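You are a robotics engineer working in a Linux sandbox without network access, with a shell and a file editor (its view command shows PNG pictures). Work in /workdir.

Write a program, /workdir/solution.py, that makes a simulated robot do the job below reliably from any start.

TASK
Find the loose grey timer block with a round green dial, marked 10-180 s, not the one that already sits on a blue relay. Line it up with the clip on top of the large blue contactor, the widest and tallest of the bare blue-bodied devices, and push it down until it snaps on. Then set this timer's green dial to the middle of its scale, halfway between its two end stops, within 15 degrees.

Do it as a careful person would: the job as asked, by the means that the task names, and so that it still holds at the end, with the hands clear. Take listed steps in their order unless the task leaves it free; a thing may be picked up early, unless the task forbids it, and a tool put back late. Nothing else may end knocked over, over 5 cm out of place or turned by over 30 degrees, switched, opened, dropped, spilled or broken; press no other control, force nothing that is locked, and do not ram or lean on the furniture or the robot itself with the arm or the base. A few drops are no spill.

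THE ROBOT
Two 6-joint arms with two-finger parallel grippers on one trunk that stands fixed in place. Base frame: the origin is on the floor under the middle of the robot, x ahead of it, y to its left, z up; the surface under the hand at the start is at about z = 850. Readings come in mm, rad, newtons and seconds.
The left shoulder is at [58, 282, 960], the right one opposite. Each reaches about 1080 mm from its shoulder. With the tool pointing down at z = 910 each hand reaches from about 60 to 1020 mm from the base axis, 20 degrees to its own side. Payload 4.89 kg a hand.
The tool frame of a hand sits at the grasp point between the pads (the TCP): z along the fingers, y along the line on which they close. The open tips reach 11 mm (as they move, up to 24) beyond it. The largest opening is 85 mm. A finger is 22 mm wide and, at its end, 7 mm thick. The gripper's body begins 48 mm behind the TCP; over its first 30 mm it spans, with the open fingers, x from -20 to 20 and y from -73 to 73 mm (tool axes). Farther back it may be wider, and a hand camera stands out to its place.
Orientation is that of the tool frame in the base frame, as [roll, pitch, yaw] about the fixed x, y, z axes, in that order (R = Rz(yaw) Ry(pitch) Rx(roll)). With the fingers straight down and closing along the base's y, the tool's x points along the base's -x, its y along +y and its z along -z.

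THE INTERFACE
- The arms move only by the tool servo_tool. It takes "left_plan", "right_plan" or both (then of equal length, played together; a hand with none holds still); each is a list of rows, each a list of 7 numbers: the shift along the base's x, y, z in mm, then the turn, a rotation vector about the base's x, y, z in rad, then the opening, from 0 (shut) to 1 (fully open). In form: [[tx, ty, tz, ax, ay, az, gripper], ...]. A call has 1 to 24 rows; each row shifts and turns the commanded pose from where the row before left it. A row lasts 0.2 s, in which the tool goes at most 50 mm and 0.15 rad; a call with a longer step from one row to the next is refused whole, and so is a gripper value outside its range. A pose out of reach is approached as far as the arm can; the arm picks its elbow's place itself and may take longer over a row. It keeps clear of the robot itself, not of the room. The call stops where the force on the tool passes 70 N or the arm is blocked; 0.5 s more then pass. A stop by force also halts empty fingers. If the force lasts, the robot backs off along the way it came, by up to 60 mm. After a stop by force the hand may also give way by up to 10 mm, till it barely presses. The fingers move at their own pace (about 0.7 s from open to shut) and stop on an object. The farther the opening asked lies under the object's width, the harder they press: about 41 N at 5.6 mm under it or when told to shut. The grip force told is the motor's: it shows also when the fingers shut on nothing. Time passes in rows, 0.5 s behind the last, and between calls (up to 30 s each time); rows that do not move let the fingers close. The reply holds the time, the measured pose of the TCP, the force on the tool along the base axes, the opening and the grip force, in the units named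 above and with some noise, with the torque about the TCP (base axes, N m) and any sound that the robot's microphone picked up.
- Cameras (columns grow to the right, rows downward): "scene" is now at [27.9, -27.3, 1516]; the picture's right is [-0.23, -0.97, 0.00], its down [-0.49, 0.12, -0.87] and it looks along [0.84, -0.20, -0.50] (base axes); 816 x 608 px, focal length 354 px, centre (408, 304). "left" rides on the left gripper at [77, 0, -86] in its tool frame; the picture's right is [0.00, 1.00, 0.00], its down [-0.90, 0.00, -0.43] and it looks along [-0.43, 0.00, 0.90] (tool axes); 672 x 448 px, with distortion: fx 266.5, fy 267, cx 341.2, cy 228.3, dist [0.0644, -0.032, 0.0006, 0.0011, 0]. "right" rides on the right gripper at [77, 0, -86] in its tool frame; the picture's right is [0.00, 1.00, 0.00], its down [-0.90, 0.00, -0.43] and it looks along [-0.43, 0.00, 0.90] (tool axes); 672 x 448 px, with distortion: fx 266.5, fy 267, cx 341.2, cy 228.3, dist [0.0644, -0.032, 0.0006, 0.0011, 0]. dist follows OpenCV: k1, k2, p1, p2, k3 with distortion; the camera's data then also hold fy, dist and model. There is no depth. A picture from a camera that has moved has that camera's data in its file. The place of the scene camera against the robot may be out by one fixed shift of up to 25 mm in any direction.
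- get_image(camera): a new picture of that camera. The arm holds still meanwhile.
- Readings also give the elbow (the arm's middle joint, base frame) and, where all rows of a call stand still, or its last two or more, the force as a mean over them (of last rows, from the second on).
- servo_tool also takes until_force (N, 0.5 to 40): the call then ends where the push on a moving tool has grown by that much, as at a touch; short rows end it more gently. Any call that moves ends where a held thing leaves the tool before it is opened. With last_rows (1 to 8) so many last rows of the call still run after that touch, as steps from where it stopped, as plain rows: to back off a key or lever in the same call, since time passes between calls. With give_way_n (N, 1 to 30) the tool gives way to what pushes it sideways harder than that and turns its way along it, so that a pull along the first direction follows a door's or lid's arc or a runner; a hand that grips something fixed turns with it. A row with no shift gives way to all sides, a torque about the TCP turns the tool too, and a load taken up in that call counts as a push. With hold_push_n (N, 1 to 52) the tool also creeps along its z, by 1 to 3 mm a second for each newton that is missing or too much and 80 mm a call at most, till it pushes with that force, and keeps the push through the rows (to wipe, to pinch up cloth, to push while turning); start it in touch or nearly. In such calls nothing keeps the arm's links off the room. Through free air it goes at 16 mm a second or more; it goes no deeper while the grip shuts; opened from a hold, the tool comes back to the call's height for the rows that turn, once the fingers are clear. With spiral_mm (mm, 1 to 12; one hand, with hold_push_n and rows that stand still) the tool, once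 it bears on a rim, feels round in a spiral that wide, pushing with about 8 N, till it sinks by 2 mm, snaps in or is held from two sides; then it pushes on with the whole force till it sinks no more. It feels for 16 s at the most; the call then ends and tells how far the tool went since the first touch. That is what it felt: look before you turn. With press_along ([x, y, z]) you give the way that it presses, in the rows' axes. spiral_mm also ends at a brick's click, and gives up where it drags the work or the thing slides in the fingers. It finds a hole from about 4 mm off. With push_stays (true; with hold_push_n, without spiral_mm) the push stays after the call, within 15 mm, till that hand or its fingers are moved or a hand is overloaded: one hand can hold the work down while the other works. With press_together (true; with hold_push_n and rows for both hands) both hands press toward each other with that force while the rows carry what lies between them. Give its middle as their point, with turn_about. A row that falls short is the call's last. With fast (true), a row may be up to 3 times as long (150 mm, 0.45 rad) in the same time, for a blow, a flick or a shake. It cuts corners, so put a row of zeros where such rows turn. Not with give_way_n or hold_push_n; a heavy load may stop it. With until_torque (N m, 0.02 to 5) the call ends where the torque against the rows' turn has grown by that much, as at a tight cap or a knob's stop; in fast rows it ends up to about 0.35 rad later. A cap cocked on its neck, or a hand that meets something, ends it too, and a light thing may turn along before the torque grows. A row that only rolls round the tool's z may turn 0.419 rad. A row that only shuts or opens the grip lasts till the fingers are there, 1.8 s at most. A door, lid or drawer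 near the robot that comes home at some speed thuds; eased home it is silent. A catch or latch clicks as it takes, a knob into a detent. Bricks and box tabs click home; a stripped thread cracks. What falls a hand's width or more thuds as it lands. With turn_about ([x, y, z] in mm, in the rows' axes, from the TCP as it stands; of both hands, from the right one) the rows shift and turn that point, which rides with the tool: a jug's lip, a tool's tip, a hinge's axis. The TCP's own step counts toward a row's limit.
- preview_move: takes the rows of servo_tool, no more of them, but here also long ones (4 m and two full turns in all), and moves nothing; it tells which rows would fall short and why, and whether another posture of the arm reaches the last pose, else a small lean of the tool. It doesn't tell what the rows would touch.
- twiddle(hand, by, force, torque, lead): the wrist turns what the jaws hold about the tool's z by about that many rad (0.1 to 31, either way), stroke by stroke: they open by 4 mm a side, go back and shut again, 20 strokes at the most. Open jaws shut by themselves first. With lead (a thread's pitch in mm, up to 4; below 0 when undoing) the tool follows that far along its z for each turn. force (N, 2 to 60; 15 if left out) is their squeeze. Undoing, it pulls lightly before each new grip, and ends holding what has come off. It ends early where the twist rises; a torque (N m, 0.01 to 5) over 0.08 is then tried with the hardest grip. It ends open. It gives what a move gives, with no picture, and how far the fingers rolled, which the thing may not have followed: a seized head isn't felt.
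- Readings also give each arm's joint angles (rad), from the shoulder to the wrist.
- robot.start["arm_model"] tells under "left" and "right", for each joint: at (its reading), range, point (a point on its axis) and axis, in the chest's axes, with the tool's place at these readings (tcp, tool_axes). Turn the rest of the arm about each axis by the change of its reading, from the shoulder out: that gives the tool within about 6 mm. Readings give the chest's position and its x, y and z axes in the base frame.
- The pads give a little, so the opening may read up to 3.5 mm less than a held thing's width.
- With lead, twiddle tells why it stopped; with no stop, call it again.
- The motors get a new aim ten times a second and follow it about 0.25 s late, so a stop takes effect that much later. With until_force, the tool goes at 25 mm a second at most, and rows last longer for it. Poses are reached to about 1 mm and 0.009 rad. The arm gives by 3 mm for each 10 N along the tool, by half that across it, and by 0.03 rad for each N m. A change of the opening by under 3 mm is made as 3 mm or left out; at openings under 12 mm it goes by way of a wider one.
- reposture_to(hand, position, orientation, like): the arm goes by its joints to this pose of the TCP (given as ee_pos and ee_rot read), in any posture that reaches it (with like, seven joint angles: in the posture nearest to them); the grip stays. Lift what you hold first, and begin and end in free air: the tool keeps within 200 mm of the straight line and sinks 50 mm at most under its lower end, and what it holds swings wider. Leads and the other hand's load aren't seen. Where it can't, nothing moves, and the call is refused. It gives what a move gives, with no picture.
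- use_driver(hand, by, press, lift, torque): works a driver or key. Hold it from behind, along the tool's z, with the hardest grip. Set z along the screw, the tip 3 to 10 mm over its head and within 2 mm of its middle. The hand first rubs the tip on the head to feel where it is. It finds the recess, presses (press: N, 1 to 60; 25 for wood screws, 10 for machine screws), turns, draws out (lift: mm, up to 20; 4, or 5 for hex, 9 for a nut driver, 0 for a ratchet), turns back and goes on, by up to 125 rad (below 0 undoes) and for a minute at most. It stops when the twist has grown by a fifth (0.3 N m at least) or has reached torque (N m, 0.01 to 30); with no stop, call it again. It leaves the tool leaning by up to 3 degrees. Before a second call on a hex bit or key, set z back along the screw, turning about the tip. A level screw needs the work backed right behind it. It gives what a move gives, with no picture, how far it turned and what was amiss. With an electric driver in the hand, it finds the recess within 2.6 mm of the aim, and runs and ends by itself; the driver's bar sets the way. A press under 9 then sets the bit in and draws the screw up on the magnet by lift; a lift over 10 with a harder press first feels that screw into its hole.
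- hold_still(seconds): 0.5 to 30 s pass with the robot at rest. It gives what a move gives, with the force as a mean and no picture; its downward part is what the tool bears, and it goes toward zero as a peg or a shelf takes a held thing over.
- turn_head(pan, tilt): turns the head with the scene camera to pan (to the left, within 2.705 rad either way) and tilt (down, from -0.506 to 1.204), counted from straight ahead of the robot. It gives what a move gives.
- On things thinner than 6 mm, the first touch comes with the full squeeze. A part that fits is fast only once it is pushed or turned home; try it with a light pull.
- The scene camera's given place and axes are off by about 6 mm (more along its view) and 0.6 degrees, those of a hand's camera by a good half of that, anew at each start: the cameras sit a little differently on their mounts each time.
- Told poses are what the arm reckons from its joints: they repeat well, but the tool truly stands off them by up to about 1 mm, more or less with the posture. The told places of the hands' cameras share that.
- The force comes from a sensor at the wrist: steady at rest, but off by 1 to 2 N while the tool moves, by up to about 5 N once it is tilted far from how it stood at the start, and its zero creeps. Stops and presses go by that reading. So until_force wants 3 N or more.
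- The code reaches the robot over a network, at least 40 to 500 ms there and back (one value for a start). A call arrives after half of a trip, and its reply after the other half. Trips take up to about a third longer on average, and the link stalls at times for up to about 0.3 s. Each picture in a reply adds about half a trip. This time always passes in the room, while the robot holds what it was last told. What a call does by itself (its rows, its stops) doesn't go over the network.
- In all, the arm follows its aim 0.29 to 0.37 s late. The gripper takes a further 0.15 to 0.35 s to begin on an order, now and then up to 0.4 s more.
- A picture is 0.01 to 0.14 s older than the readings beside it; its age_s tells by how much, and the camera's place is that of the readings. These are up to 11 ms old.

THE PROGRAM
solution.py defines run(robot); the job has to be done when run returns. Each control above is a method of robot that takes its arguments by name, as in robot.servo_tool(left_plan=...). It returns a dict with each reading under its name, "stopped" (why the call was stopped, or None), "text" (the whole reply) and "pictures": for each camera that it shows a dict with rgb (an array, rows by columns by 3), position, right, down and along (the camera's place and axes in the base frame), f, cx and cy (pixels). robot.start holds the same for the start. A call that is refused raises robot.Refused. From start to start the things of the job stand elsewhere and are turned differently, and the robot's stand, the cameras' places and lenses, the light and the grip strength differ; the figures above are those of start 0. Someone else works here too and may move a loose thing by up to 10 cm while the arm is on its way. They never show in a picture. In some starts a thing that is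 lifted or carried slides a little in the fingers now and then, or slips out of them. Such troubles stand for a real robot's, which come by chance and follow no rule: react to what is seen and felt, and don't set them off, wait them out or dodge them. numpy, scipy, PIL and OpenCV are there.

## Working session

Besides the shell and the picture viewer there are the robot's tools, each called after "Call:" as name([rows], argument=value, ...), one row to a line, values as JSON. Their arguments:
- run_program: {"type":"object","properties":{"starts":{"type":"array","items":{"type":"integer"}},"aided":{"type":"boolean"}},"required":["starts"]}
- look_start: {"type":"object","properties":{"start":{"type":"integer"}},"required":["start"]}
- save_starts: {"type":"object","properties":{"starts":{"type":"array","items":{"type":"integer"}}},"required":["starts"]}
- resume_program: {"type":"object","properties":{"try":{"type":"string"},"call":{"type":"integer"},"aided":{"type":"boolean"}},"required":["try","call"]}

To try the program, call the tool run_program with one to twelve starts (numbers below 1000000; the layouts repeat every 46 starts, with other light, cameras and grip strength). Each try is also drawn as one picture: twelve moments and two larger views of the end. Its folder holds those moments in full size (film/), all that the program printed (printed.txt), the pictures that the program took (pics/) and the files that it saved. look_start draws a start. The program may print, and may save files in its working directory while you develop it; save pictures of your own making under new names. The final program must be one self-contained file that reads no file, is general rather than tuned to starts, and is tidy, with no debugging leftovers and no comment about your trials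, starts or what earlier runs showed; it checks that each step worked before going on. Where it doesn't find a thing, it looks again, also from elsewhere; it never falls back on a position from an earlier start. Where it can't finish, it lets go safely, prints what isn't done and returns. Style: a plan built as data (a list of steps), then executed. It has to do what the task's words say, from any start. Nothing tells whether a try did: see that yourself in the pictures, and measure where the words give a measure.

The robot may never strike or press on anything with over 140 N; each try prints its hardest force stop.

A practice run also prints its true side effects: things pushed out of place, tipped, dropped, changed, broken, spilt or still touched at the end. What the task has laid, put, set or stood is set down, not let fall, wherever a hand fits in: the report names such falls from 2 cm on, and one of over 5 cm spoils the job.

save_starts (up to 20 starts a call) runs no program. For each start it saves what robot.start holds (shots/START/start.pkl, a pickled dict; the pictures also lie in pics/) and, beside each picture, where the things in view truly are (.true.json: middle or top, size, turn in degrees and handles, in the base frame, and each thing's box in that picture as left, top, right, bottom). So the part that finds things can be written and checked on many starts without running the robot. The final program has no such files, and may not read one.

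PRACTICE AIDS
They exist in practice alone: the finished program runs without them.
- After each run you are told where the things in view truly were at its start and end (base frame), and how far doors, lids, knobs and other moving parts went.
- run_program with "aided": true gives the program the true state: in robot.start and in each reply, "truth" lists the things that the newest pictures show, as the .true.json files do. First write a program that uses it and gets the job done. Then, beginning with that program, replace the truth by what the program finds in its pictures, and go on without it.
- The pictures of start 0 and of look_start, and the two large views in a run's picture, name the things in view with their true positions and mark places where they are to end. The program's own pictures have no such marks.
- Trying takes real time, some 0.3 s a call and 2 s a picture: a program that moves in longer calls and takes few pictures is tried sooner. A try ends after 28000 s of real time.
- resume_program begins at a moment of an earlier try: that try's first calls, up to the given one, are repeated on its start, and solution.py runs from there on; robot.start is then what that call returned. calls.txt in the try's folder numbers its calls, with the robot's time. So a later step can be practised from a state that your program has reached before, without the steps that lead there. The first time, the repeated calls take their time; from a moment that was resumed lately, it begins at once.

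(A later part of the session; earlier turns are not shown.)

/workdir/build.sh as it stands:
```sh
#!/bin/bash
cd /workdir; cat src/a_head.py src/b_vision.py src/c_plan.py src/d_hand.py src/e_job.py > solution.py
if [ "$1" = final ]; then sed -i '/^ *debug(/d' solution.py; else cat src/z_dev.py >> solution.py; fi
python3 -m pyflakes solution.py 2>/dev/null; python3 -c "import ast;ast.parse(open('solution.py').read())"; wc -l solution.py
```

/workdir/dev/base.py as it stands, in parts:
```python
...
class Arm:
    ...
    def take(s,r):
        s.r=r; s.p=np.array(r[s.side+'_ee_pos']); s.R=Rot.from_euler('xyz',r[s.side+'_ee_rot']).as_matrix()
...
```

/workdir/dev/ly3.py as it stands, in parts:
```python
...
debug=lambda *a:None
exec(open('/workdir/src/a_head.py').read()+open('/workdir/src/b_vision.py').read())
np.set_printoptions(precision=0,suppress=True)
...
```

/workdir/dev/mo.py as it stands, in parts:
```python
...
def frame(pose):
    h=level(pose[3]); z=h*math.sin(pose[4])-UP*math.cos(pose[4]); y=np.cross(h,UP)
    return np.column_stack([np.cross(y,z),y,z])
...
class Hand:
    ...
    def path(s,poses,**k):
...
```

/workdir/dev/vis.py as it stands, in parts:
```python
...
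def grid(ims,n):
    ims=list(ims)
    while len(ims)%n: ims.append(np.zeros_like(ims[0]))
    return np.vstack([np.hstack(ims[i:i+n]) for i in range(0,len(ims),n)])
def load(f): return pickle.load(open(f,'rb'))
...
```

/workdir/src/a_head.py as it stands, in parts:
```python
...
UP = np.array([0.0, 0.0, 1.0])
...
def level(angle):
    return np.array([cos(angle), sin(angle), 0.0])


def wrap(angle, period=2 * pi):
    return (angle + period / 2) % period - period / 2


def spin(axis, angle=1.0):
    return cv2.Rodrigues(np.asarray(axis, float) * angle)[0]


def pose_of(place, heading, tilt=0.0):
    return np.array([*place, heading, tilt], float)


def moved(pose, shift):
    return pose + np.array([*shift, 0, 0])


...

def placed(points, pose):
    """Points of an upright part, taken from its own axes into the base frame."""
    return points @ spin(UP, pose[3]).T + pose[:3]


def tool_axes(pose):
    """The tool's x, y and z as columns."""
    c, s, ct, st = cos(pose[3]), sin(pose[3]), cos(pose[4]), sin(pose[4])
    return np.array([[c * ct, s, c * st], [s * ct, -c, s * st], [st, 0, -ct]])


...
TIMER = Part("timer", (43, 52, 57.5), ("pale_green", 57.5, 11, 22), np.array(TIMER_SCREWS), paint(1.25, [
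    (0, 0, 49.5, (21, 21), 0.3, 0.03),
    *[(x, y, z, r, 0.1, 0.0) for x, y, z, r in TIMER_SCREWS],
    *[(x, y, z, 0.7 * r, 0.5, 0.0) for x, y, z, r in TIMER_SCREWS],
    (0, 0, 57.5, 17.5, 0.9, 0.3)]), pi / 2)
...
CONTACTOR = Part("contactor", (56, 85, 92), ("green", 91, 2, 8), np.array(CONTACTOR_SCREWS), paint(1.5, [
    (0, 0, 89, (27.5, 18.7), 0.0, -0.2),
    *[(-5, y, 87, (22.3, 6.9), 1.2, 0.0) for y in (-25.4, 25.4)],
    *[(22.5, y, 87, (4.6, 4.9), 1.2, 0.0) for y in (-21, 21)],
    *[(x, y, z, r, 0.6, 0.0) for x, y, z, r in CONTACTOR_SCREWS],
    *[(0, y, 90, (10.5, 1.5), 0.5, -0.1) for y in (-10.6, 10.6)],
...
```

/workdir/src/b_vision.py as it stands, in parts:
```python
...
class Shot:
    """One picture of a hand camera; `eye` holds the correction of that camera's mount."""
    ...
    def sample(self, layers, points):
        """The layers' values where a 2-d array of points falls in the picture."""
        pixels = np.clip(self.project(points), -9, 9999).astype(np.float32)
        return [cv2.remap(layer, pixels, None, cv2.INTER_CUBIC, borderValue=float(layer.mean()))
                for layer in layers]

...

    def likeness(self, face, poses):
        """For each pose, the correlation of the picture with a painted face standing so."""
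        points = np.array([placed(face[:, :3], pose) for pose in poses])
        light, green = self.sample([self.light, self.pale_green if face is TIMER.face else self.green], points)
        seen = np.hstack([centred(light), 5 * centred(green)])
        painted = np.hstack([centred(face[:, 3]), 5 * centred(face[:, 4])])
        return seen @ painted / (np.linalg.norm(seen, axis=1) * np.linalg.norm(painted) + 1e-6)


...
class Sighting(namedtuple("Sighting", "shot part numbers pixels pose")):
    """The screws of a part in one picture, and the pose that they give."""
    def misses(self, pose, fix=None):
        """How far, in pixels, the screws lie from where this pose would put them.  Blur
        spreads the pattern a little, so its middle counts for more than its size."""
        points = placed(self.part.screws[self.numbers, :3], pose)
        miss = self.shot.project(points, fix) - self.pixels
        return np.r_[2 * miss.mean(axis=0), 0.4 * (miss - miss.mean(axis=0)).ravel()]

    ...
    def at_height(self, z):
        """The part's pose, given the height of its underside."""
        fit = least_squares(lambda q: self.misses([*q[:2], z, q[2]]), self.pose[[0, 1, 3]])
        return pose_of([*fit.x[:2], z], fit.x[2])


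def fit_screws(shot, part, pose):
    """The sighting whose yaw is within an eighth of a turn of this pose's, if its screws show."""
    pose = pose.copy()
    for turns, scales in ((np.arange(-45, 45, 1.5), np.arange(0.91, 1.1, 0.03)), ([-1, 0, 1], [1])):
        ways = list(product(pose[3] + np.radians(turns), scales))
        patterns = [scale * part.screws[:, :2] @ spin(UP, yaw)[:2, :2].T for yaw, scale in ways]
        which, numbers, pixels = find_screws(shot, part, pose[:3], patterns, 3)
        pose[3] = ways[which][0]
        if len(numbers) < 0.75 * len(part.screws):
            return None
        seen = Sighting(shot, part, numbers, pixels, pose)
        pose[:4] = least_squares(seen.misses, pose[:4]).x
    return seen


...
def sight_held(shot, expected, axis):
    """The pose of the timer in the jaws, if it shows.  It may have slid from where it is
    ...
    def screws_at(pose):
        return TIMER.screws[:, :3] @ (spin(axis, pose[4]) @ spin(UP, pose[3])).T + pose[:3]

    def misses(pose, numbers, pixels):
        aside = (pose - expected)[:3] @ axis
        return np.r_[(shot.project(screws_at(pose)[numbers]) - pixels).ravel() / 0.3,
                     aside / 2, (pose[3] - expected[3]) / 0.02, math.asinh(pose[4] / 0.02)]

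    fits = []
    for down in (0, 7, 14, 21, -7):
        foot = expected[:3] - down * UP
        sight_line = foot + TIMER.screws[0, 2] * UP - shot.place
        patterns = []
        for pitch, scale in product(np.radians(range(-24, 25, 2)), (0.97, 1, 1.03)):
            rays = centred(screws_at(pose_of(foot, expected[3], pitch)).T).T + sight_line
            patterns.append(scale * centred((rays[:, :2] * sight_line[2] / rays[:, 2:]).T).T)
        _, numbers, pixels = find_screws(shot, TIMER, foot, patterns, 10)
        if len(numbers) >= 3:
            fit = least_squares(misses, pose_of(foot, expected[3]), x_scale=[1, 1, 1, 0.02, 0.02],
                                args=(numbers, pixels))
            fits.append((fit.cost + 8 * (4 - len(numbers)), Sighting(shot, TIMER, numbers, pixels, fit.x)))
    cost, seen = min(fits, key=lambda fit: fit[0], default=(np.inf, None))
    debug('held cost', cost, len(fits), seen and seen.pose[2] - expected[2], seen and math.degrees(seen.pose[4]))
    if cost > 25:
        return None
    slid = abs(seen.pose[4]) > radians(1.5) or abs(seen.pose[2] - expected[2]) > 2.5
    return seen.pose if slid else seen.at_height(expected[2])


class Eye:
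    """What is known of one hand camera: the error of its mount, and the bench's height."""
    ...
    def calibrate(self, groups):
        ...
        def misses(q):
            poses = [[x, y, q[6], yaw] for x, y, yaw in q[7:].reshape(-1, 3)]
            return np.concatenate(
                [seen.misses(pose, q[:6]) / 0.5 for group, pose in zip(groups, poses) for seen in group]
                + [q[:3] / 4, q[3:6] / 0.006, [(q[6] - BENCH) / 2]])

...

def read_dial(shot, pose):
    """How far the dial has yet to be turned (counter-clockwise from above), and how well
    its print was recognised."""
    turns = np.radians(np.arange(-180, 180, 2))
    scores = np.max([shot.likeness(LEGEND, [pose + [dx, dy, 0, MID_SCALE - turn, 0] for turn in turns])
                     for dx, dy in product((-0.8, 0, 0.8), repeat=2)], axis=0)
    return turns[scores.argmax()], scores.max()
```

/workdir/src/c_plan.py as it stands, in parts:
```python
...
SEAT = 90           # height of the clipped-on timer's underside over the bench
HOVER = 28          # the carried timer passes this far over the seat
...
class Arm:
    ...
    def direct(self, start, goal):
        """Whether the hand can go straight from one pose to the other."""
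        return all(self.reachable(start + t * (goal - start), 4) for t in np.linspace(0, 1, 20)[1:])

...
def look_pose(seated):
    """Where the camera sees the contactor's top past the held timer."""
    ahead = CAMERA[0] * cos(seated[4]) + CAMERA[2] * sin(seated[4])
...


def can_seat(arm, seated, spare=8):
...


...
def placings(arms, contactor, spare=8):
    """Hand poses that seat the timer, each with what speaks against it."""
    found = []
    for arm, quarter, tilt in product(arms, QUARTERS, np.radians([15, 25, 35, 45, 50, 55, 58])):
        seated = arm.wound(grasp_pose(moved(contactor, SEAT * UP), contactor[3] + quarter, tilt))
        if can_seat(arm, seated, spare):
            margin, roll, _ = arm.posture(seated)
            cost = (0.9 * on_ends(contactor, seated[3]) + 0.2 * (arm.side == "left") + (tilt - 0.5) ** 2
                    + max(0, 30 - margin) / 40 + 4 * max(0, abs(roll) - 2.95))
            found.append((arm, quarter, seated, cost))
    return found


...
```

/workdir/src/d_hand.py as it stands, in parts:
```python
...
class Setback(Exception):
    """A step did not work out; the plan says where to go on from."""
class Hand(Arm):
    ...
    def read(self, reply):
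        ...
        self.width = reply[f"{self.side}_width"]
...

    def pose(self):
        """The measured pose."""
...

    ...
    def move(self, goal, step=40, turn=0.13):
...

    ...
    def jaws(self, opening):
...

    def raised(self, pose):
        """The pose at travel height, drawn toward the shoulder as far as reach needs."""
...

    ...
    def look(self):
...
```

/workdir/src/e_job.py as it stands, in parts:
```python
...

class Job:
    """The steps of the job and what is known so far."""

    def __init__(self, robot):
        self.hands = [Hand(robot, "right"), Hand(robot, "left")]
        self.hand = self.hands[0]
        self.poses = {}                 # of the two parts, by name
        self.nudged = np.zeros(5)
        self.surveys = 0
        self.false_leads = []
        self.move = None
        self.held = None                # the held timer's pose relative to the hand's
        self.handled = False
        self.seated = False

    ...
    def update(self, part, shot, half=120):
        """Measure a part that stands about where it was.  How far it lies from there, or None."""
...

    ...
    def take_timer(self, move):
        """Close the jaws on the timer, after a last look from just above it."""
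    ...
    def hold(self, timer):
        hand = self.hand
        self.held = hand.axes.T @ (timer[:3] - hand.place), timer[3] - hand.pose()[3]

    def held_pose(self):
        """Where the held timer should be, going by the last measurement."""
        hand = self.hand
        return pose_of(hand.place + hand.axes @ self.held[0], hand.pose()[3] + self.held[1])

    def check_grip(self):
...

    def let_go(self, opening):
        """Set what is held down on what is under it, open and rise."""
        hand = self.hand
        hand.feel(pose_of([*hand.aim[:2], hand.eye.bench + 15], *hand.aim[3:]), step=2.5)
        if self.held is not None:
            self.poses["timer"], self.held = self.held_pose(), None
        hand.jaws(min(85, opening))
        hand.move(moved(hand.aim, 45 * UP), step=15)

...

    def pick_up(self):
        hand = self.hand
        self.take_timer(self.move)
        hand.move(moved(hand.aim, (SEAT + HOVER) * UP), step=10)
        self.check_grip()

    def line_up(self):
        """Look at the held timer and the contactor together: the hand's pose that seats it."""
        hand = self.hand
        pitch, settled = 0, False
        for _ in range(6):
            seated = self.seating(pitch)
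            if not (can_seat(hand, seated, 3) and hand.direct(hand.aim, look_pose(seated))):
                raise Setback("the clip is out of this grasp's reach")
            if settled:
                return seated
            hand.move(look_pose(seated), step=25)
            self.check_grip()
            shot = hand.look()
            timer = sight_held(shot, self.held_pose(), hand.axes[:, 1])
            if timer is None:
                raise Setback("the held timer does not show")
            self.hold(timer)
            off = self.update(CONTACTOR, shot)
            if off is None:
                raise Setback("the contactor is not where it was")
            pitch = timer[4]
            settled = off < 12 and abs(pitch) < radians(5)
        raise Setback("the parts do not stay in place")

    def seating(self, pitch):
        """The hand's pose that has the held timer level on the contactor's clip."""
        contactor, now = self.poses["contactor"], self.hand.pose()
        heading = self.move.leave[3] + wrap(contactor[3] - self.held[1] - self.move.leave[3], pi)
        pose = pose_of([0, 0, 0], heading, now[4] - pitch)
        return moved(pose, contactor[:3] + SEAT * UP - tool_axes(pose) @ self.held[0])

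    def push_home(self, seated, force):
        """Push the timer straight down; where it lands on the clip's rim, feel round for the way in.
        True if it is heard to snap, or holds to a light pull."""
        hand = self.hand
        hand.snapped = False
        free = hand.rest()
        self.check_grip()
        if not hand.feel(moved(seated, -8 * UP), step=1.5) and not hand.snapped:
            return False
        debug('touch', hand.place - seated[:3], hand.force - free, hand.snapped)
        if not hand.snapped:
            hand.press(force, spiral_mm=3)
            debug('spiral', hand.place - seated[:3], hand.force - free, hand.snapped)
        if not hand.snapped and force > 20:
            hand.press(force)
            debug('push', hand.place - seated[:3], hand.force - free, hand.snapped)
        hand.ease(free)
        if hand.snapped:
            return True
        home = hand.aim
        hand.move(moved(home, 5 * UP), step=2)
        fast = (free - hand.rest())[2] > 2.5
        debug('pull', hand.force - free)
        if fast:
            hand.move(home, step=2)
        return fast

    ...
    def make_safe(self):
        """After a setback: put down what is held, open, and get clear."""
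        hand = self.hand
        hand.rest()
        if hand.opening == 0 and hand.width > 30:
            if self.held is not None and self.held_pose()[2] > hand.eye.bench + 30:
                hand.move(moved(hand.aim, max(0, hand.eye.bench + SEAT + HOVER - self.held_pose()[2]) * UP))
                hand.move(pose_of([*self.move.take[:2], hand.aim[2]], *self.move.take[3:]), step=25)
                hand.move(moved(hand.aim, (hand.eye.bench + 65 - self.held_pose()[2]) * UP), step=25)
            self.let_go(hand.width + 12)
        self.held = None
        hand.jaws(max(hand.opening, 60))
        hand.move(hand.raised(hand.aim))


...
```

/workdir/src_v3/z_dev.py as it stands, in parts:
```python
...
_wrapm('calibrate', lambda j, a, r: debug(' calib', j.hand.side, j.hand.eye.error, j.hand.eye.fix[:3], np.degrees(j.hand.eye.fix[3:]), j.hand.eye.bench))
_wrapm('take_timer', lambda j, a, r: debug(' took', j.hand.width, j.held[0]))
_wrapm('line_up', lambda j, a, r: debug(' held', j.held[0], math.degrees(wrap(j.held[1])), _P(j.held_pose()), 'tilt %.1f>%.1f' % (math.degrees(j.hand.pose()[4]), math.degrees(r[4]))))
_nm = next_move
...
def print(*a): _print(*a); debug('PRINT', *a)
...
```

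View /tmp/o.png

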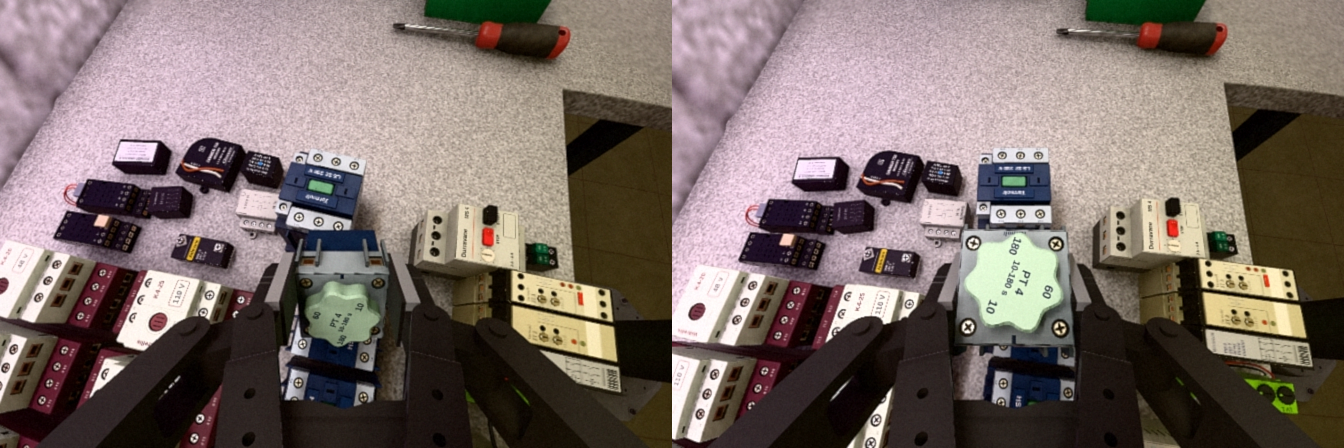

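```bash
cd /workdir && cat > /tmp/sub.py <<'EOF'
def sub(p,*pairs):
    p='/workdir/src/'+p; s=open(p).read()
    for old,new in pairs:
        assert old in s,(p,old)
        s=s.replace(old,new)
    open(p,'w').write(s)
def between(p,a,b,new):
    p='/workdir/src/'+p; s=open(p).read(); i=s.index(a); j=s.index(b,i)
    open(p,'w').write(s[:i]+new+s[j:])
EOF
python3 - <<'EOF'
import sys; sys.path.insert(0,'/tmp')
from sub import *
sub('a_head.py',('''def placed(points, pose):
    """Points of an upright part, taken from its own axes into the base frame."""
    return points @ spin(UP, pose[3]).T + pose[:3]
''','''def placed(points, pose, axis=0 * UP):
    """A part's points, taken from its own axes into the base frame; it pitches about `axis`."""
    return points @ (spin(axis, pose[4]) @ spin(UP, pose[3])).T + pose[:3]
'''))
sub('b_vision.py',
('''    def likeness(self, face, poses):''','''    def likeness(self, face, poses, axis=0 * UP):'''),
('''[placed(face[:, :3], pose) for pose in poses]''','''[placed(face[:, :3], pose, axis) for pose in poses]'''),
('''        return TIMER.screws[:, :3] @ (spin(axis, pose[4]) @ spin(UP, pose[3])).T + pose[:3]
''','''        return placed(TIMER.screws[:, :3], pose, axis)
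'''),
('''            fits.append((fit.cost + 8 * (4 - len(numbers)), Sighting(shot, TIMER, numbers, pixels, fit.x)))
''','''            debug('held like', shot.likeness(TIMER.face, [fit.x], axis)[0], fit.cost, len(numbers))
            if shot.likeness(TIMER.face, [fit.x], axis)[0] > TIMER.mark:
                fits.append((fit.cost + 8 * (4 - len(numbers)), Sighting(shot, TIMER, numbers, pixels, fit.x)))
'''),
('''lambda q: self.misses([*q[:2], z, q[2]])''','''lambda q: self.misses([*q[:2], z, q[2], 0])'''),
('''pose[:4] = least_squares(seen.misses, pose[:4]).x''','''pose[:4] = least_squares(lambda q: seen.misses([*q, 0]), pose[:4]).x'''),
('''poses = [[x, y, q[6], yaw] for''','''poses = [[x, y, q[6], yaw, 0] for'''),
)
EOF
cat > dev/hd5.py <<'EOF'
import sys,glob,pickle,re
out=[]
debug=lambda *a:out.append(a)
exec(open('/workdir/src/a_head.py').read()+open('/workdir/src/b_vision.py').read())
np.set_printoptions(precision=1,suppress=True)
num=lambda s:[float(x) for x in re.findall(r'-?\d+\.?\d*',s)]
for d in sorted(glob.glob('/workdir/runs/019*')+glob.glob('/workdir/runs/02*')):
    try: L=open(d+'/log.txt').read().split('\n')
    except: continue
    done=set()
    for l in L:
        b=l.split('] ',1)[-1]
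        if b.startswith(' plan') and 'None' not in b: side=b.split()[2]
        if b.startswith(' took'): took=np.array(num(b)[1:4])
        if b.startswith('held cost') or b.startswith(' held ['):
            n=int(re.search(r' c(\d+)\]',l)[1])
            if n in done: continue
            done.add(n)
            D=pickle.load(open(f'{d}/p{n:03d}.pkl','rb')); eye=Eye(); eye.fix=D['fix']
            A=Rotation.from_euler('xyz',D['last'][side+'_ee_rot']).as_matrix(); P=np.array(D['last'][side+'_ee_pos'])
            t=[t for t in D['truth'] if t['name']=='pneumatic timer'][0]
            head=math.atan2(A[0,1],-A[1,1]); yaw=head+pi/2*round((radians(t['yaw'])-head)/(pi/2))
            exp=pose_of(P+A@took,yaw); out.clear()
            r=sight_held(Shot(D['pic'],eye),exp,A[:,1])
            print(d[14:],n,'t',t['tilt'],None if r is None else (r[:3]-exp[:3],round(math.degrees(r[4]),1)),sorted({(round(float(o[1]),2),round(o[2]),o[3]) for o in out if o[0]=='held like'},reverse=True))
EOF
python3 dev/hd5.py
```

```text
019_start15 66 t 0 (array([ 0.1, -1.4,  0. ]), 0.0) [(0.54, 0, 4), (0.41, 44, 4)]
019_start20 43 t 0 (array([ 0.2, -1.7,  0. ]), 0.0) [(0.59, 0, 4), (0.56, 15, 4), (0.46, 4, 3), (0.41, 7, 3)]
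019_start44 107 t 0 (array([-0.1,  0. ,  0. ]), 0.0) [(0.63, 0, 4), (0.55, 12, 4), (0.44, 130, 4)]
020_start16 79 t 0 (array([ 0.1, -0.2,  0. ]), 0.0) [(0.58, 0, 4), (0.57, 34, 3), (0.43, 45, 3)]
020_start19 43 t 0 (array([-0. ,  0.9,  0. ]), 0.0) [(0.56, 0, 4), (0.41, 6, 3), (0.38, 2, 3)]
020_start25 96 t 0 (array([ 0.3, -0.4,  0. ]), 0.0) [(0.58, 0, 4), (0.48, 12, 3), (0.41, 23, 3)]
020_start3 59 t 0 (array([-1. , -0.4,  0. ]), 0.0) [(0.54, 0, 4), (0.48, 9, 3), (0.47, 10, 3), (0.44, 7, 3)]
020_start43 43 t 1 (array([-0.6,  1.2,  0. ]), 0.0) [(0.57, 0, 4), (0.52, 16, 3), (0.41, 17, 4), (0.4, 33, 4)]
020_start7 43 t 0 None [(0.5, 0, 4), (0.43, 7, 3)]
021_start10 84 t 0 (array([-0.3,  0.7,  0. ]), 0.0) [(0.59, 0, 4), (0.52, 49, 4), (0.48, 63, 4)]
021_start18 43 t 3 (array([ 1.3,  0.4, -2.7]), 2.5) [(0.6, 31, 3), (0.59, 2, 4), (0.59, 1, 4), (0.52, 14, 3)]
021_start28 78 t 0 None [(0.44, 15, 3), (0.44, 8, 4), (0.44, 0, 3)]
021_start28 110 t 1 None [(0.41, 0, 3), (0.4, 29, 4), (0.15, 51, 3)]
021_start28 148 t 0 None [(0.42, 15, 4), (0.42, 5, 4), (0.12, 32, 3)]
021_start45 66 t 16 None [(0.35, 8, 4), (0.35, 7, 4), (0.26, 70, 3), (0.26, 14, 3)]
021_start45 68 t 1 None [(0.39, 30, 4), (0.38, 5, 3), (0.37, 5, 4), (-0.03, 29, 3), (-0.06, 6, 3)]
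021_start49 59 t 0 (array([-0.6, -0.5,  0. ]), 0.0) [(0.54, 9, 3), (0.54, 0, 4), (0.5, 22, 4), (0.42, 21, 3)]
021_start6 78 t 0 None [(0.43, 25, 3), (0.41, 62, 4), (0.41, 0, 3), (0.4, 22, 3)]
025_start11 43 t 0 None [(0.43, 27, 4), (0.41, 1, 4), (0.32, 22, 4), (0.32, 5, 4)]
025_start12 81 t 3 (array([ 1.9, -0.6, -3.5]), 2.6) [(0.59, 31, 4), (0.59, 2, 4), (0.55, 18, 3), (0.41, 72, 3)]
025_start13 43 t 0 (array([-0.3, -1.7,  0. ]), 0.0) [(0.51, 28, 4), (0.51, 1, 4), (0.47, 21, 3), (0.4, 3, 4), (0.34, 6, 3)]
025_start14 43 t 0 None [(0.5, 0, 4), (0.49, 22, 3), (0.44, 5, 3)]
025_start23 43 t 0 (array([-0.1, -0.9,  0. ]), 0.0) [(0.55, 0, 4), (0.46, 14, 3), (0.12, 38, 3)]
025_start33 78 t 48 None [(0.46, 53, 4), (0.32, 73, 4), (0.32, 25, 3), (0.32, 8, 3), (0.04, 8, 3)]
025_start33 164 t 0 (array([-0.8,  0.9,  0. ]), 0.0) [(0.58, 0, 4), (0.51, 33, 4), (0.47, 13, 3), (0.4, 40, 4)]
025_start8 43 t 0 (array([ 0.2, -0.8,  0. ]), 0.0) [(0.53, 0, 4), (0.42, 9, 4)]
```

```bash
cd /workdir && python3 - <<'EOF'
import sys; sys.path.insert(0,'/tmp')
from sub import *
sub('b_vision.py',
('''    def likeness(self, face, poses, axis=0 * UP):''','''    def likeness(self, face, poses):'''),
('''[placed(face[:, :3], pose, axis) for pose in poses]''','''[placed(face[:, :3], pose) for pose in poses]'''),
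('''            debug('held like', shot.likeness(TIMER.face, [fit.x], axis)[0], fit.cost, len(numbers))
            if shot.likeness(TIMER.face, [fit.x], axis)[0] > TIMER.mark:
''','''            green, = shot.sample([shot.pale_green], placed(TIMER.face[:, :3], fit.x, axis)[None])
            debug('held like', np.corrcoef(green[0], TIMER.face[:, 4])[0, 1], fit.cost, len(numbers))
            if np.corrcoef(green[0], TIMER.face[:, 4])[0, 1] > 0.45:
'''))
EOF
python3 dev/hd5.py | cut -c1-150
```

```text
019_start15 66 t 0 (array([ 0.1, -1.4,  0. ]), 0.0) [(0.8, 0, 4), (0.69, 44, 4)]
019_start20 43 t 0 (array([ 0.2, -1.7,  0. ]), 0.0) [(0.78, 0, 4), (0.75, 15, 4), (0.63, 4, 3), (0.61, 7, 3)]
019_start44 107 t 0 (array([-0.1,  0. ,  0. ]), 0.0) [(0.8, 0, 4), (0.68, 12, 4), (0.58, 130, 4)]
020_start16 79 t 0 (array([ 0.1, -0.2,  0. ]), 0.0) [(0.73, 0, 4), (0.7, 34, 3), (0.53, 45, 3)]
020_start19 43 t 0 (array([-0. ,  0.9,  0. ]), 0.0) [(0.76, 0, 4), (0.49, 6, 3), (0.44, 2, 3)]
020_start25 96 t 0 (array([ 0.3, -0.4,  0. ]), 0.0) [(0.78, 0, 4), (0.77, 0, 4), (0.63, 12, 3), (0.49, 23, 3)]
020_start3 59 t 0 (array([-1. , -0.4,  0. ]), 0.0) [(0.76, 0, 4), (0.67, 9, 3), (0.65, 10, 3), (0.6, 7, 3)]
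020_start43 43 t 1 (array([-0.6,  1.2,  0. ]), 0.0) [(0.79, 0, 4), (0.78, 0, 4), (0.77, 16, 3), (0.6, 17, 4), (0.59, 33, 4)]
020_start7 43 t 0 (array([ 0.5, -0.1,  0. ]), 0.0) [(0.78, 0, 4), (0.73, 7, 3)]
021_start10 84 t 0 (array([-0.3,  0.7,  0. ]), 0.0) [(0.78, 0, 4), (0.67, 49, 4), (0.62, 63, 4)]
021_start18 43 t 3 (array([ 1.3,  0.4, -2.7]), 2.5) [(0.78, 31, 3), (0.77, 2, 4), (0.77, 1, 4), (0.76, 14, 3)]
021_start28 78 t 0 (array([0.3, 0.5, 0. ]), 0.0) [(0.68, 0, 3), (0.67, 8, 4), (0.59, 15, 3)]
021_start28 110 t 1 (array([ 0. , -0.4, 11.1]), 0.7) [(0.62, 0, 3), (0.55, 29, 4), (0.17, 51, 3)]
021_start28 148 t 0 (array([-1.5, -0.1,  0. ]), 0.0) [(0.66, 15, 4), (0.66, 5, 4), (0.12, 32, 3)]
021_start45 66 t 16 None [(0.33, 8, 4), (0.33, 7, 4), (0.3, 70, 3), (0.25, 14, 3)]
021_start45 68 t 1 None [(0.45, 30, 4), (0.39, 5, 3), (0.36, 5, 4), (-0.22, 6, 3), (-0.32, 29, 3)]
021_start49 59 t 0 (array([-0.6, -0.5,  0. ]), 0.0) [(0.75, 9, 3), (0.72, 0, 4), (0.66, 22, 4), (0.53, 21, 3)]
021_start6 78 t 0 (array([0.8, 0.4, 0. ]), 0.0) [(0.64, 25, 3), (0.63, 0, 3), (0.57, 22, 3), (0.55, 62, 4)]
025_start11 43 t 0 (array([-0.1,  0.8,  0. ]), 0.0) [(0.68, 27, 4), (0.59, 1, 4), (0.58, 1, 4), (0.47, 22, 4), (0.4, 5, 4)]
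025_start12 81 t 3 (array([ 1.9, -0.6, -3.5]), 2.6) [(0.71, 31, 4), (0.71, 2, 4), (0.7, 2, 4), (0.63, 18, 3), (0.54, 72, 3)]
025_start13 43 t 0 (array([-0.3, -1.7,  0. ]), 0.0) [(0.73, 28, 4), (0.69, 1, 4), (0.66, 21, 3), (0.54, 3, 4), (0.46, 6, 3)]
025_start14 43 t 0 (array([ 0.2,  0.2, -4.4]), 0.1) [(0.73, 22, 3), (0.68, 0, 4), (0.6, 5, 3)]
025_start23 43 t 0 (array([-0.1, -0.9,  0. ]), 0.0) [(0.79, 0, 4), (0.78, 0, 4), (0.74, 14, 3), (0.25, 38, 3)]
025_start33 78 t 48 None [(0.61, 53, 4), (0.42, 73, 4), (0.42, 25, 3), (0.42, 8, 3), (0.02, 8, 3)]
025_start33 164 t 0 (array([-0.8,  0.9,  0. ]), 0.0) [(0.78, 0, 4), (0.7, 33, 4), (0.64, 13, 3), (0.53, 40, 4)]
025_start8 43 t 0 (array([ 0.2, -0.8,  0. ]), 0.0) [(0.75, 0, 4), (0.58, 9, 4)]
```

```bash
cd /workdir && python3 - <<'EOF'
import sys; sys.path.insert(0,'/tmp')
from sub import *
sub('b_vision.py',
('''    def likeness(self, face, poses):''','''    def likeness(self, face, poses, axis=0 * UP):'''),
('''[placed(face[:, :3], pose) for pose in poses]''','''[placed(face[:, :3], pose, axis) for pose in poses]'''),
('''            green, = shot.sample([shot.pale_green], placed(TIMER.face[:, :3], fit.x, axis)[None])
            debug('held like', np.corrcoef(green[0], TIMER.face[:, 4])[0, 1], fit.cost, len(numbers))
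            if np.corrcoef(green[0], TIMER.face[:, 4])[0, 1] > 0.45:
                fits.append''','''            debug('held like', read_dial(shot, fit.x, axis)[1], fit.cost, len(numbers))
            fits.append'''),
('''def read_dial(shot, pose):''','''def read_dial(shot, pose, axis=0 * UP):'''),
('''MID_SCALE - turn, 0] for turn in turns])''','''MID_SCALE - turn, 0] for turn in turns], axis)'''),
)
EOF
time python3 dev/hd5.py | cut -c1-150 | sed 's/array//'
```

```text
019_start15 66 t 0 (([ 0.1, -1.4,  0. ]), 0.0) [(0.65, 0, 4), (0.22, 44, 4)]
019_start20 43 t 0 (([ 0.2, -1.7,  0. ]), 0.0) [(0.57, 0, 4), (0.49, 15, 4), (0.38, 4, 3), (0.15, 7, 3)]
019_start44 107 t 0 (([-0.1,  0. ,  0. ]), 0.0) [(0.52, 0, 4), (0.51, 0, 4), (0.31, 12, 4), (0.17, 130, 4)]
020_start16 79 t 0 (([ 0.1, -0.2,  0. ]), 0.0) [(0.57, 34, 3), (0.5, 0, 4), (0.25, 45, 3)]
020_start19 43 t 0 (([-0. ,  0.9,  0. ]), 0.0) [(0.69, 0, 4), (0.68, 0, 4), (0.67, 0, 4), (0.48, 6, 3), (0.41, 2, 3)]
020_start25 96 t 0 (([ 0.3, -0.4,  0. ]), 0.0) [(0.57, 0, 4), (0.56, 0, 4), (0.44, 12, 3), (0.22, 23, 3)]
020_start3 59 t 0 (([-1. , -0.4,  0. ]), 0.0) [(0.53, 0, 4), (0.52, 0, 4), (0.44, 10, 3), (0.43, 9, 3), (0.33, 7, 3)]
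020_start43 43 t 1 (([-0.6,  1.2,  0. ]), 0.0) [(0.62, 0, 4), (0.37, 33, 4), (0.37, 17, 4), (0.24, 16, 3)]
020_start7 43 t 0 (([ 0.5, -0.1,  0. ]), 0.0) [(0.59, 0, 4), (0.33, 7, 3)]
021_start10 84 t 0 (([-0.3,  0.7,  0. ]), 0.0) [(0.49, 0, 4), (0.45, 49, 4), (0.14, 63, 4)]
021_start18 43 t 3 (([ 1.3,  0.4, -2.7]), 2.5) [(0.52, 31, 3), (0.48, 1, 4), (0.47, 2, 4), (0.11, 14, 3)]
021_start28 78 t 0 (([0.3, 0.5, 0. ]), 0.0) [(0.47, 0, 3), (0.44, 8, 4), (0.42, 15, 3)]
021_start28 110 t 1 (([ 0. , -0.4, 11.1]), 0.7) [(0.45, 0, 3), (0.13, 29, 4), (0.05, 51, 3)]
021_start28 148 t 0 (([-1.5, -0.1,  0. ]), 0.0) [(0.44, 5, 4), (0.43, 15, 4), (0.06, 32, 3)]
021_start45 66 t 16 (([  5.9,   7.8, -11.5]), 16.6) [(0.57, 7, 4), (0.55, 7, 4), (0.54, 8, 4), (0.1, 14, 3), (0.08, 70, 3)]
021_start45 68 t 1 (([  3.6,   4.8, -13.3]), -0.7) [(0.41, 5, 4), (0.41, 5, 3), (0.16, 30, 4), (0.13, 29, 3), (0.06, 6, 3)]
021_start49 59 t 0 (([-0.6, -0.5,  0. ]), 0.0) [(0.59, 22, 4), (0.51, 0, 4), (0.35, 21, 3), (0.18, 9, 3)]
021_start6 78 t 0 (([0.8, 0.4, 0. ]), 0.0) [(0.45, 0, 3), (0.35, 62, 4), (0.24, 22, 3), (0.1, 25, 3)]
025_start11 43 t 0 (([-0.1,  0.8,  0. ]), 0.0) [(0.44, 1, 4), (0.26, 5, 4), (0.2, 27, 4), (0.14, 22, 4)]
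025_start12 81 t 3 (([ 1.9, -0.6, -3.5]), 2.6) [(0.55, 2, 4), (0.35, 31, 4), (0.33, 18, 3), (0.12, 72, 3)]
025_start13 43 t 0 (([-0.3, -1.7,  0. ]), 0.0) [(0.52, 1, 4), (0.49, 21, 3), (0.34, 3, 4), (0.29, 28, 4), (0.14, 6, 3)]
025_start14 43 t 0 (([ 0.2,  0.2, -4.4]), 0.1) [(0.57, 0, 4), (0.56, 0, 4), (0.36, 5, 3), (0.2, 22, 3)]
025_start23 43 t 0 (([-0.1, -0.9,  0. ]), 0.0) [(0.64, 0, 4), (0.22, 38, 3), (0.2, 14, 3)]
025_start33 78 t 48 (([3.2, 3.1, 0. ]), 0.0) [(0.11, 8, 3), (0.09, 73, 4), (0.09, 53, 4), (0.08, 25, 3), (0.01, 8, 3)]
025_start33 164 t 0 (([-0.8,  0.9,  0. ]), 0.0) [(0.56, 0, 4), (0.35, 13, 3), (0.33, 40, 4), (0.25, 33, 4)]
025_start8 43 t 0 (([ 0.2, -0.8,  0. ]), 0.0) [(0.59, 0, 4), (0.39, 9, 4)]
real	0m58.441s
user	1m42.388s
sys	0m11.673s
```

```bash
cd /workdir && python3 - <<'EOF'
import sys; sys.path.insert(0,'/tmp')
from sub import *
sub('b_vision.py',
('''            debug('held like', read_dial(shot, fit.x, axis)[1], fit.cost, len(numbers))
''',''),
('''    if cost > 25:
''','''    if cost > 25 or read_dial(shot, seen.pose, axis)[1] < 0.27:
'''),
('''        foot = expected[:3] - down * UP
''','''        foot = expected[:3] - down * UP
'''))
sub('e_job.py',
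('''        self.held = None                # the held timer's pose relative to the hand's
''','''        self.held = None
'''),
('''class Job:
''','''# How the timer sits in the jaws: its place in the tool's axes, its yaw counted from the
# hand's heading, and the hand's tilt at which it is level.
Hold = namedtuple("Hold", "place yaw tilt")


class Job:
'''),
('''        self.held = hand.axes.T @ (timer[:3] - hand.place), timer[3] - hand.pose()[3]
''','''        now = hand.pose()
        self.held = Hold(hand.axes.T @ (timer[:3] - hand.place), timer[3] - now[3], now[4] - timer[4])
'''),
('''        return pose_of(hand.place + hand.axes @ self.held[0], hand.pose()[3] + self.held[1])
''','''        return pose_of(hand.place + hand.axes @ self.held.place, hand.pose()[3] + self.held.yaw)
'''),
('''    def let_go(self, opening):''','''    def see_held(self, shot):
        """Measure how the timer sits in the jaws now.  Gives its pitch."""
        self.check_grip()
        timer = sight_held(shot, self.held_pose(), self.hand.axes[:, 1])
        if timer is None:
            raise Setback("the timer has slid in the jaws")
        self.hold(timer)
        return timer[4]

    def let_go(self, opening):'''),
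)
between('e_job.py','    def pick_up(self):','    def push_home(','''    def pick_up(self):
        """Lift the timer till it will pass over the contactor, however it has come to sit in the jaws."""
        hand = self.hand
        self.take_timer(self.move)
        hand.move(moved(hand.aim, (SEAT + HOVER) * UP), step=10)
        pitch = self.see_held(hand.look())
        low = hand.eye.bench + SEAT + HOVER - self.held_pose()[2] + 25 * abs(sin(pitch))
        if low > 3:
            hand.move(moved(hand.aim, low * UP), step=10)

    def line_up(self):
        """Look at the held timer and the contactor together: the hand's pose that seats it."""
        hand = self.hand
        settled = False
        for _ in range(6):
            seated = self.seating()
            if not (can_seat(hand, seated, 3) and hand.direct(hand.aim, look_pose(seated))):
                raise Setback("the clip is out of this grasp's reach")
            if settled:
                return seated
            hand.move(look_pose(seated), step=25)
            shot = hand.look()
            pitch = self.see_held(shot)
            off = self.update(CONTACTOR, shot)
            if off is None:
                raise Setback("the contactor is not where it was")
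            settled = off < 12 and abs(pitch) < radians(5)
        raise Setback("the parts do not stay in place")

    def seating(self):
        """The hand's pose that has the held timer level on the contactor's clip."""
        contactor, planned = self.poses["contactor"], self.move.leave[3]
        pose = pose_of([0, 0, 0], planned + wrap(contactor[3] - self.held.yaw - planned, pi), self.held.tilt)
        return moved(pose, contactor[:3] + SEAT * UP - tool_axes(pose) @ self.held.place)

''')
sub('e_job.py',
('''                hand.move(moved(hand.aim, max(0, hand.eye.bench + SEAT + HOVER - self.held_pose()[2]) * UP))
                hand.move(pose_of([*self.move.take[:2], hand.aim[2]], *self.move.take[3:]), step=25)
                hand.move(moved(hand.aim, (hand.eye.bench + 65 - self.held_pose()[2]) * UP), step=25)
''','''                if math.dist(hand.aim[:2], self.move.take[:2]) > 25:
                    hand.move(hand.raised(hand.aim), step=15)
                    hand.move(hand.raised(self.move.take), step=25)
                hand.move(moved(self.move.take, 60 * UP), step=15)
'''))
sub('z_dev.py',("j.held[0]","j.held.place"),("j.held[1]","j.held.yaw"))
EOF
cat dev/t5.py; ./build.sh
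```

```text
import sys,time; sys.path.insert(0,'/workdir/dev')
from layouts import LAY
exec(''.join(open('/workdir/src/%s.py'%n).read() for n in('a_head','b_vision','c_plan')))
D=lambda a:round(math.degrees(wrap(a)))
def mkarms(T):
    A=[Arm('right'),Arm('left')]
    for a in A: a.home=T[:3].copy()
    return A
def sim(T,C,A=None):
    o=''; N=np.zeros(5); T=T.copy(); C=C.copy(); A=A or mkarms(T)
    for i in range(6):
        m=next_move(A,T,C,N)
        if m is None: return o+' NONE'
        P=C if m.kind=='contactor' else T
        o+=f' {"C" if m.kind=="contactor" else ""}{m.arm.side[0]}{"XY"[int(on_ends(P,m.take[3]))]}{D(m.take[4])} {D(m.take[3])}>{D(m.leave[3])}'
        if m.kind=='seat':
            st=dial_stroke(m.arm,C[:3]+139.5*UP,pi/2,m.leave[3])
            return o+f' m{m.arm.posture(m.leave)[0]:.0f} d{st and D(st[2]-st[1])}'
        d=m.leave[3]-m.take[3]; new=m.leave[:3]+spin(UP,d)@(P[:3]-m.take[:3])
        if P is C: N+=pose_of(new-C[:3],d); o+=f'({np.linalg.norm(new-C[:3]):.0f}mm)'
        P[:3]=new; P[3]+=d; o+=','
    return o+' LOOP'
def lay(s):
    c,y,d=LAY[s]; return pose_of([d[0],d[1],850],-pi/2),pose_of([c[0],c[1],850],radians(y))
if __name__=='__main__':
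  for s in map(int,sys.argv[1:] or LAY): print(f'{s}:'+sim(*lay(s)),end=' | ' if s%3<2 else '\n')
1452 solution.py
```

```bash
cd /workdir && python3 dev/t5.py > /tmp/a.txt; sed -i 's/cost = (0.9 \* on_ends(contactor, seated\[3\])/cost = (3 * on_ends(contactor, seated[3])/' src/c_plan.py; python3 dev/t5.py > /tmp/b.txt; tr '|' '\n' < /tmp/a.txt | sed 's/^ //' > /tmp/a1;  tr '|' '\n' < /tmp/b.txt | sed 's/^ //' > /tmp/b1; grep -c "Y[0-9]* [-0-9>]* m" /tmp/a1 /tmp/b1; paste -d'=' /tmp/a1 /tmp/b1 | grep "Y[0-9]* [-0-9>]* m" | sed 's/=/   => /'
```

```text
/tmp/a1:14
/tmp/b1:5
0: rY15 90>120, rY35 -60>-8 m28 d36    => 0: rY15 90>120, rY35 -60>-8 m28 d36 
4: rY25 90>39 m50 d64    => 4: rX15 0>-35, lX35 -35>-51 m50 d56 
8: rY45 90>98 m28 d66   => 8: rY15 90>100, rX50 10>8 m132 d52
9: rY50 90>31 m24 d26    => 9: rY50 90>31 m24 d26 
16: lY45 -90>-35, rY25 -35>3 m35 d42    => 16: lY45 -90>-35, rY25 -35>3 m35 d42 
21: lY45 -90>-62 m46 d52    => 21: lX15 0>30, rX25 30>28 m70 d66 
22: lY35 -90>-31 m33 d50    => 22: lX15 0>35, rX50 35>59 m57 d50 
24: rY35 90>32 m28 d48    => 24: rY25 90>25, lX45 -65>-58 m30 d44 
25: rY15 90>95, lY45 -85>-35, rY35 -35>0 m33 d34    => 25: rY15 90>95, lY45 -85>-35, rY35 -35>0 m33 d34 
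30: rY25 90>25 m55 d64    => 30: rY25 90>25 m55 d64 
31: lY45 -90>-32 m75 d54    => 31: lX35 0>25, rX50 25>58 m30 d42 
37: lY45 -90>-60 m54 d52    => 37: lX15 0>30, rX25 30>30 m61 d68 
41: rY25 -90>7 m70 d50   => 41: rX15 -180>100, lX45 -80>-83 m19 d56
44: ClX52 -70>-60(0mm), rY45 90>30 m89 d58   => 44: ClX52 -70>-60(0mm), rY45 90>25, lX45 -65>-60 m13 d36
```

```bash
cd /workdir && sed -i 's/cost = (3 \* on_ends(contactor, seated\[3\])/cost = (2 * on_ends(contactor, seated[3])/' src/c_plan.py; ./build.sh; ls runs/020_start6/*.pkl | tail -8 | xargs -n1 basename | tr '\n' ' '; grep -n "y138 t12" runs/020_start6/log.txt | head -3 | cut -c1-40; python3 - <<'EOF'
import sys; sys.path.insert(0,'/workdir/dev')
from vis import *
ims=[load(f'/workdir/runs/{n}.pkl')['pic']['rgb'][...,::-1].copy() for n in('025_start22/p099','025_start22/p107','025_start22/p116','020_start6/p282')]
cv2.imwrite('/tmp/o.png',grid(ims,2))
EOF
```

```text
1452 solution.py
p282.pkl p286.pkl p291.pkl p293.pkl p296.pkl p300.pkl p304.pkl p308.pkl 80:[408s c231]   truth pneum [795, -173,
83:[415s c236]   truth pneum [795, -173,
92:[453s c263]   truth pneum [795, -173,
```

View /tmp/o.png

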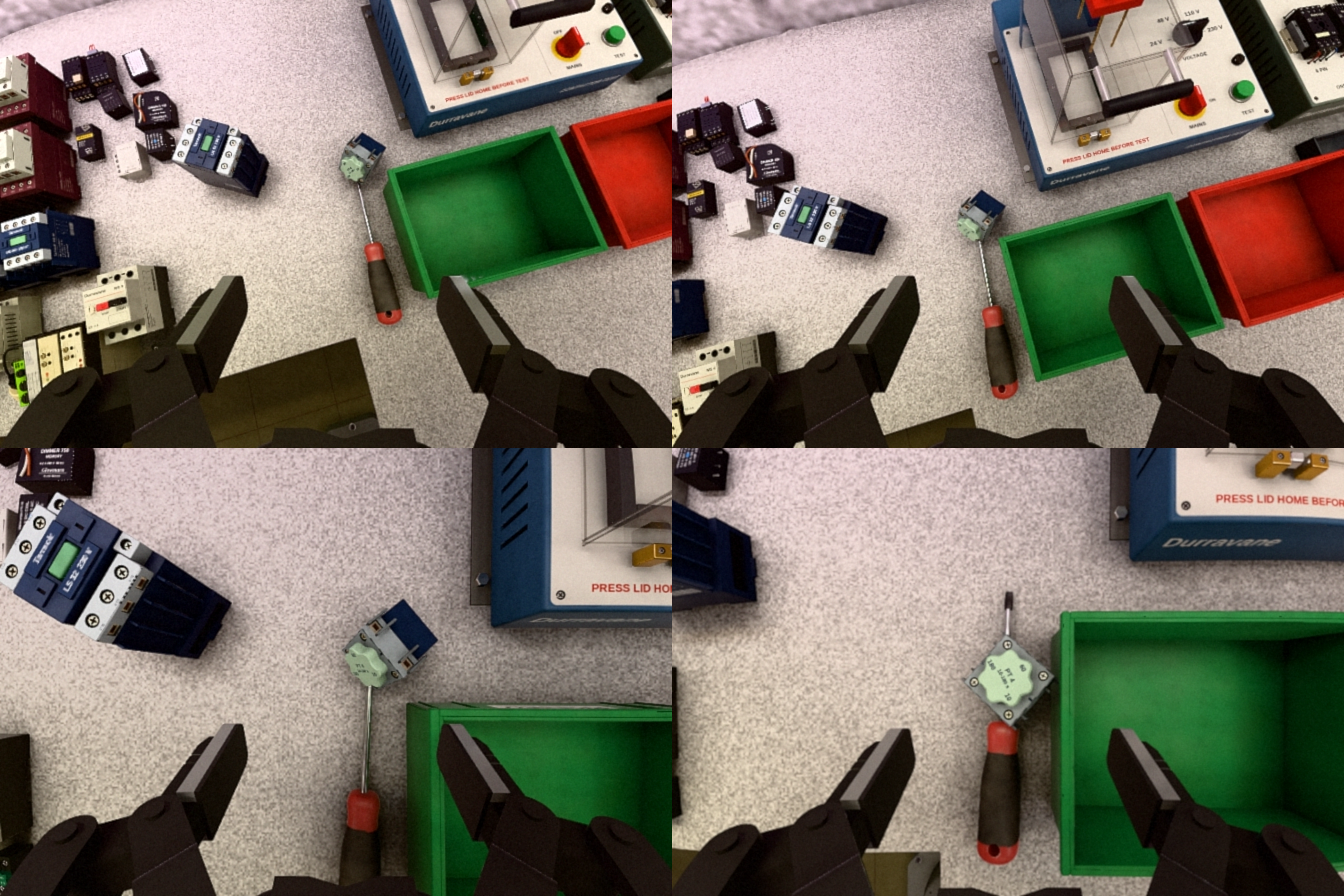

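```bash
cd /workdir && cat > dev/bm.py <<'EOF'
import sys; sys.path.insert(0,'/workdir/dev')
from vis import *
def bare(rgb):
    log=cv2.GaussianBlur(np.log(rgb.astype(np.float32)+20),(0,0),1.8)
    light=log.mean(axis=2); tint=log-light[...,None]
    bright=light>np.median(light)
    ref=np.median(tint[bright],axis=0); L=np.median(light[bright])
    edge=cv2.morphologyEx(light,cv2.MORPH_GRADIENT,np.ones((5,5)))
    m=(abs(tint-ref).max(axis=2)<0.08)&(light>L-0.55)&(light<L+0.25)&(edge<2.6*np.median(edge[bright]))
    m=cv2.morphologyEx(cv2.medianBlur(m.astype(np.uint8),5),cv2.MORPH_OPEN,np.ones((9,9)))
    n,lab,st,_=cv2.connectedComponentsWithStats(m)
    return (st[:,4]>6000)[lab]&(m>0)
ims=[]
for n in sys.argv[1:]:
    rgb=load(f'/workdir/runs/{n}.pkl')['pic']['rgb']; im=rgb[...,::-1].copy(); m=bare(rgb); im[m]=im[m]*0.6+np.array([0,90,100]); ims.append(cv2.resize(im,None,fx=0.7,fy=0.7,interpolation=cv2.INTER_AREA))
cv2.imwrite('/tmp/o.png',grid(ims,3))
EOF
python3 dev/bm.py 025_start22/p116 025_start22/p120 020_start6/p282 025_start33/p090 025_start33/p009 021_start21/p079 020_start19/p009 025_start8/p009 025_start13/p013
```

```text
(no output)
```

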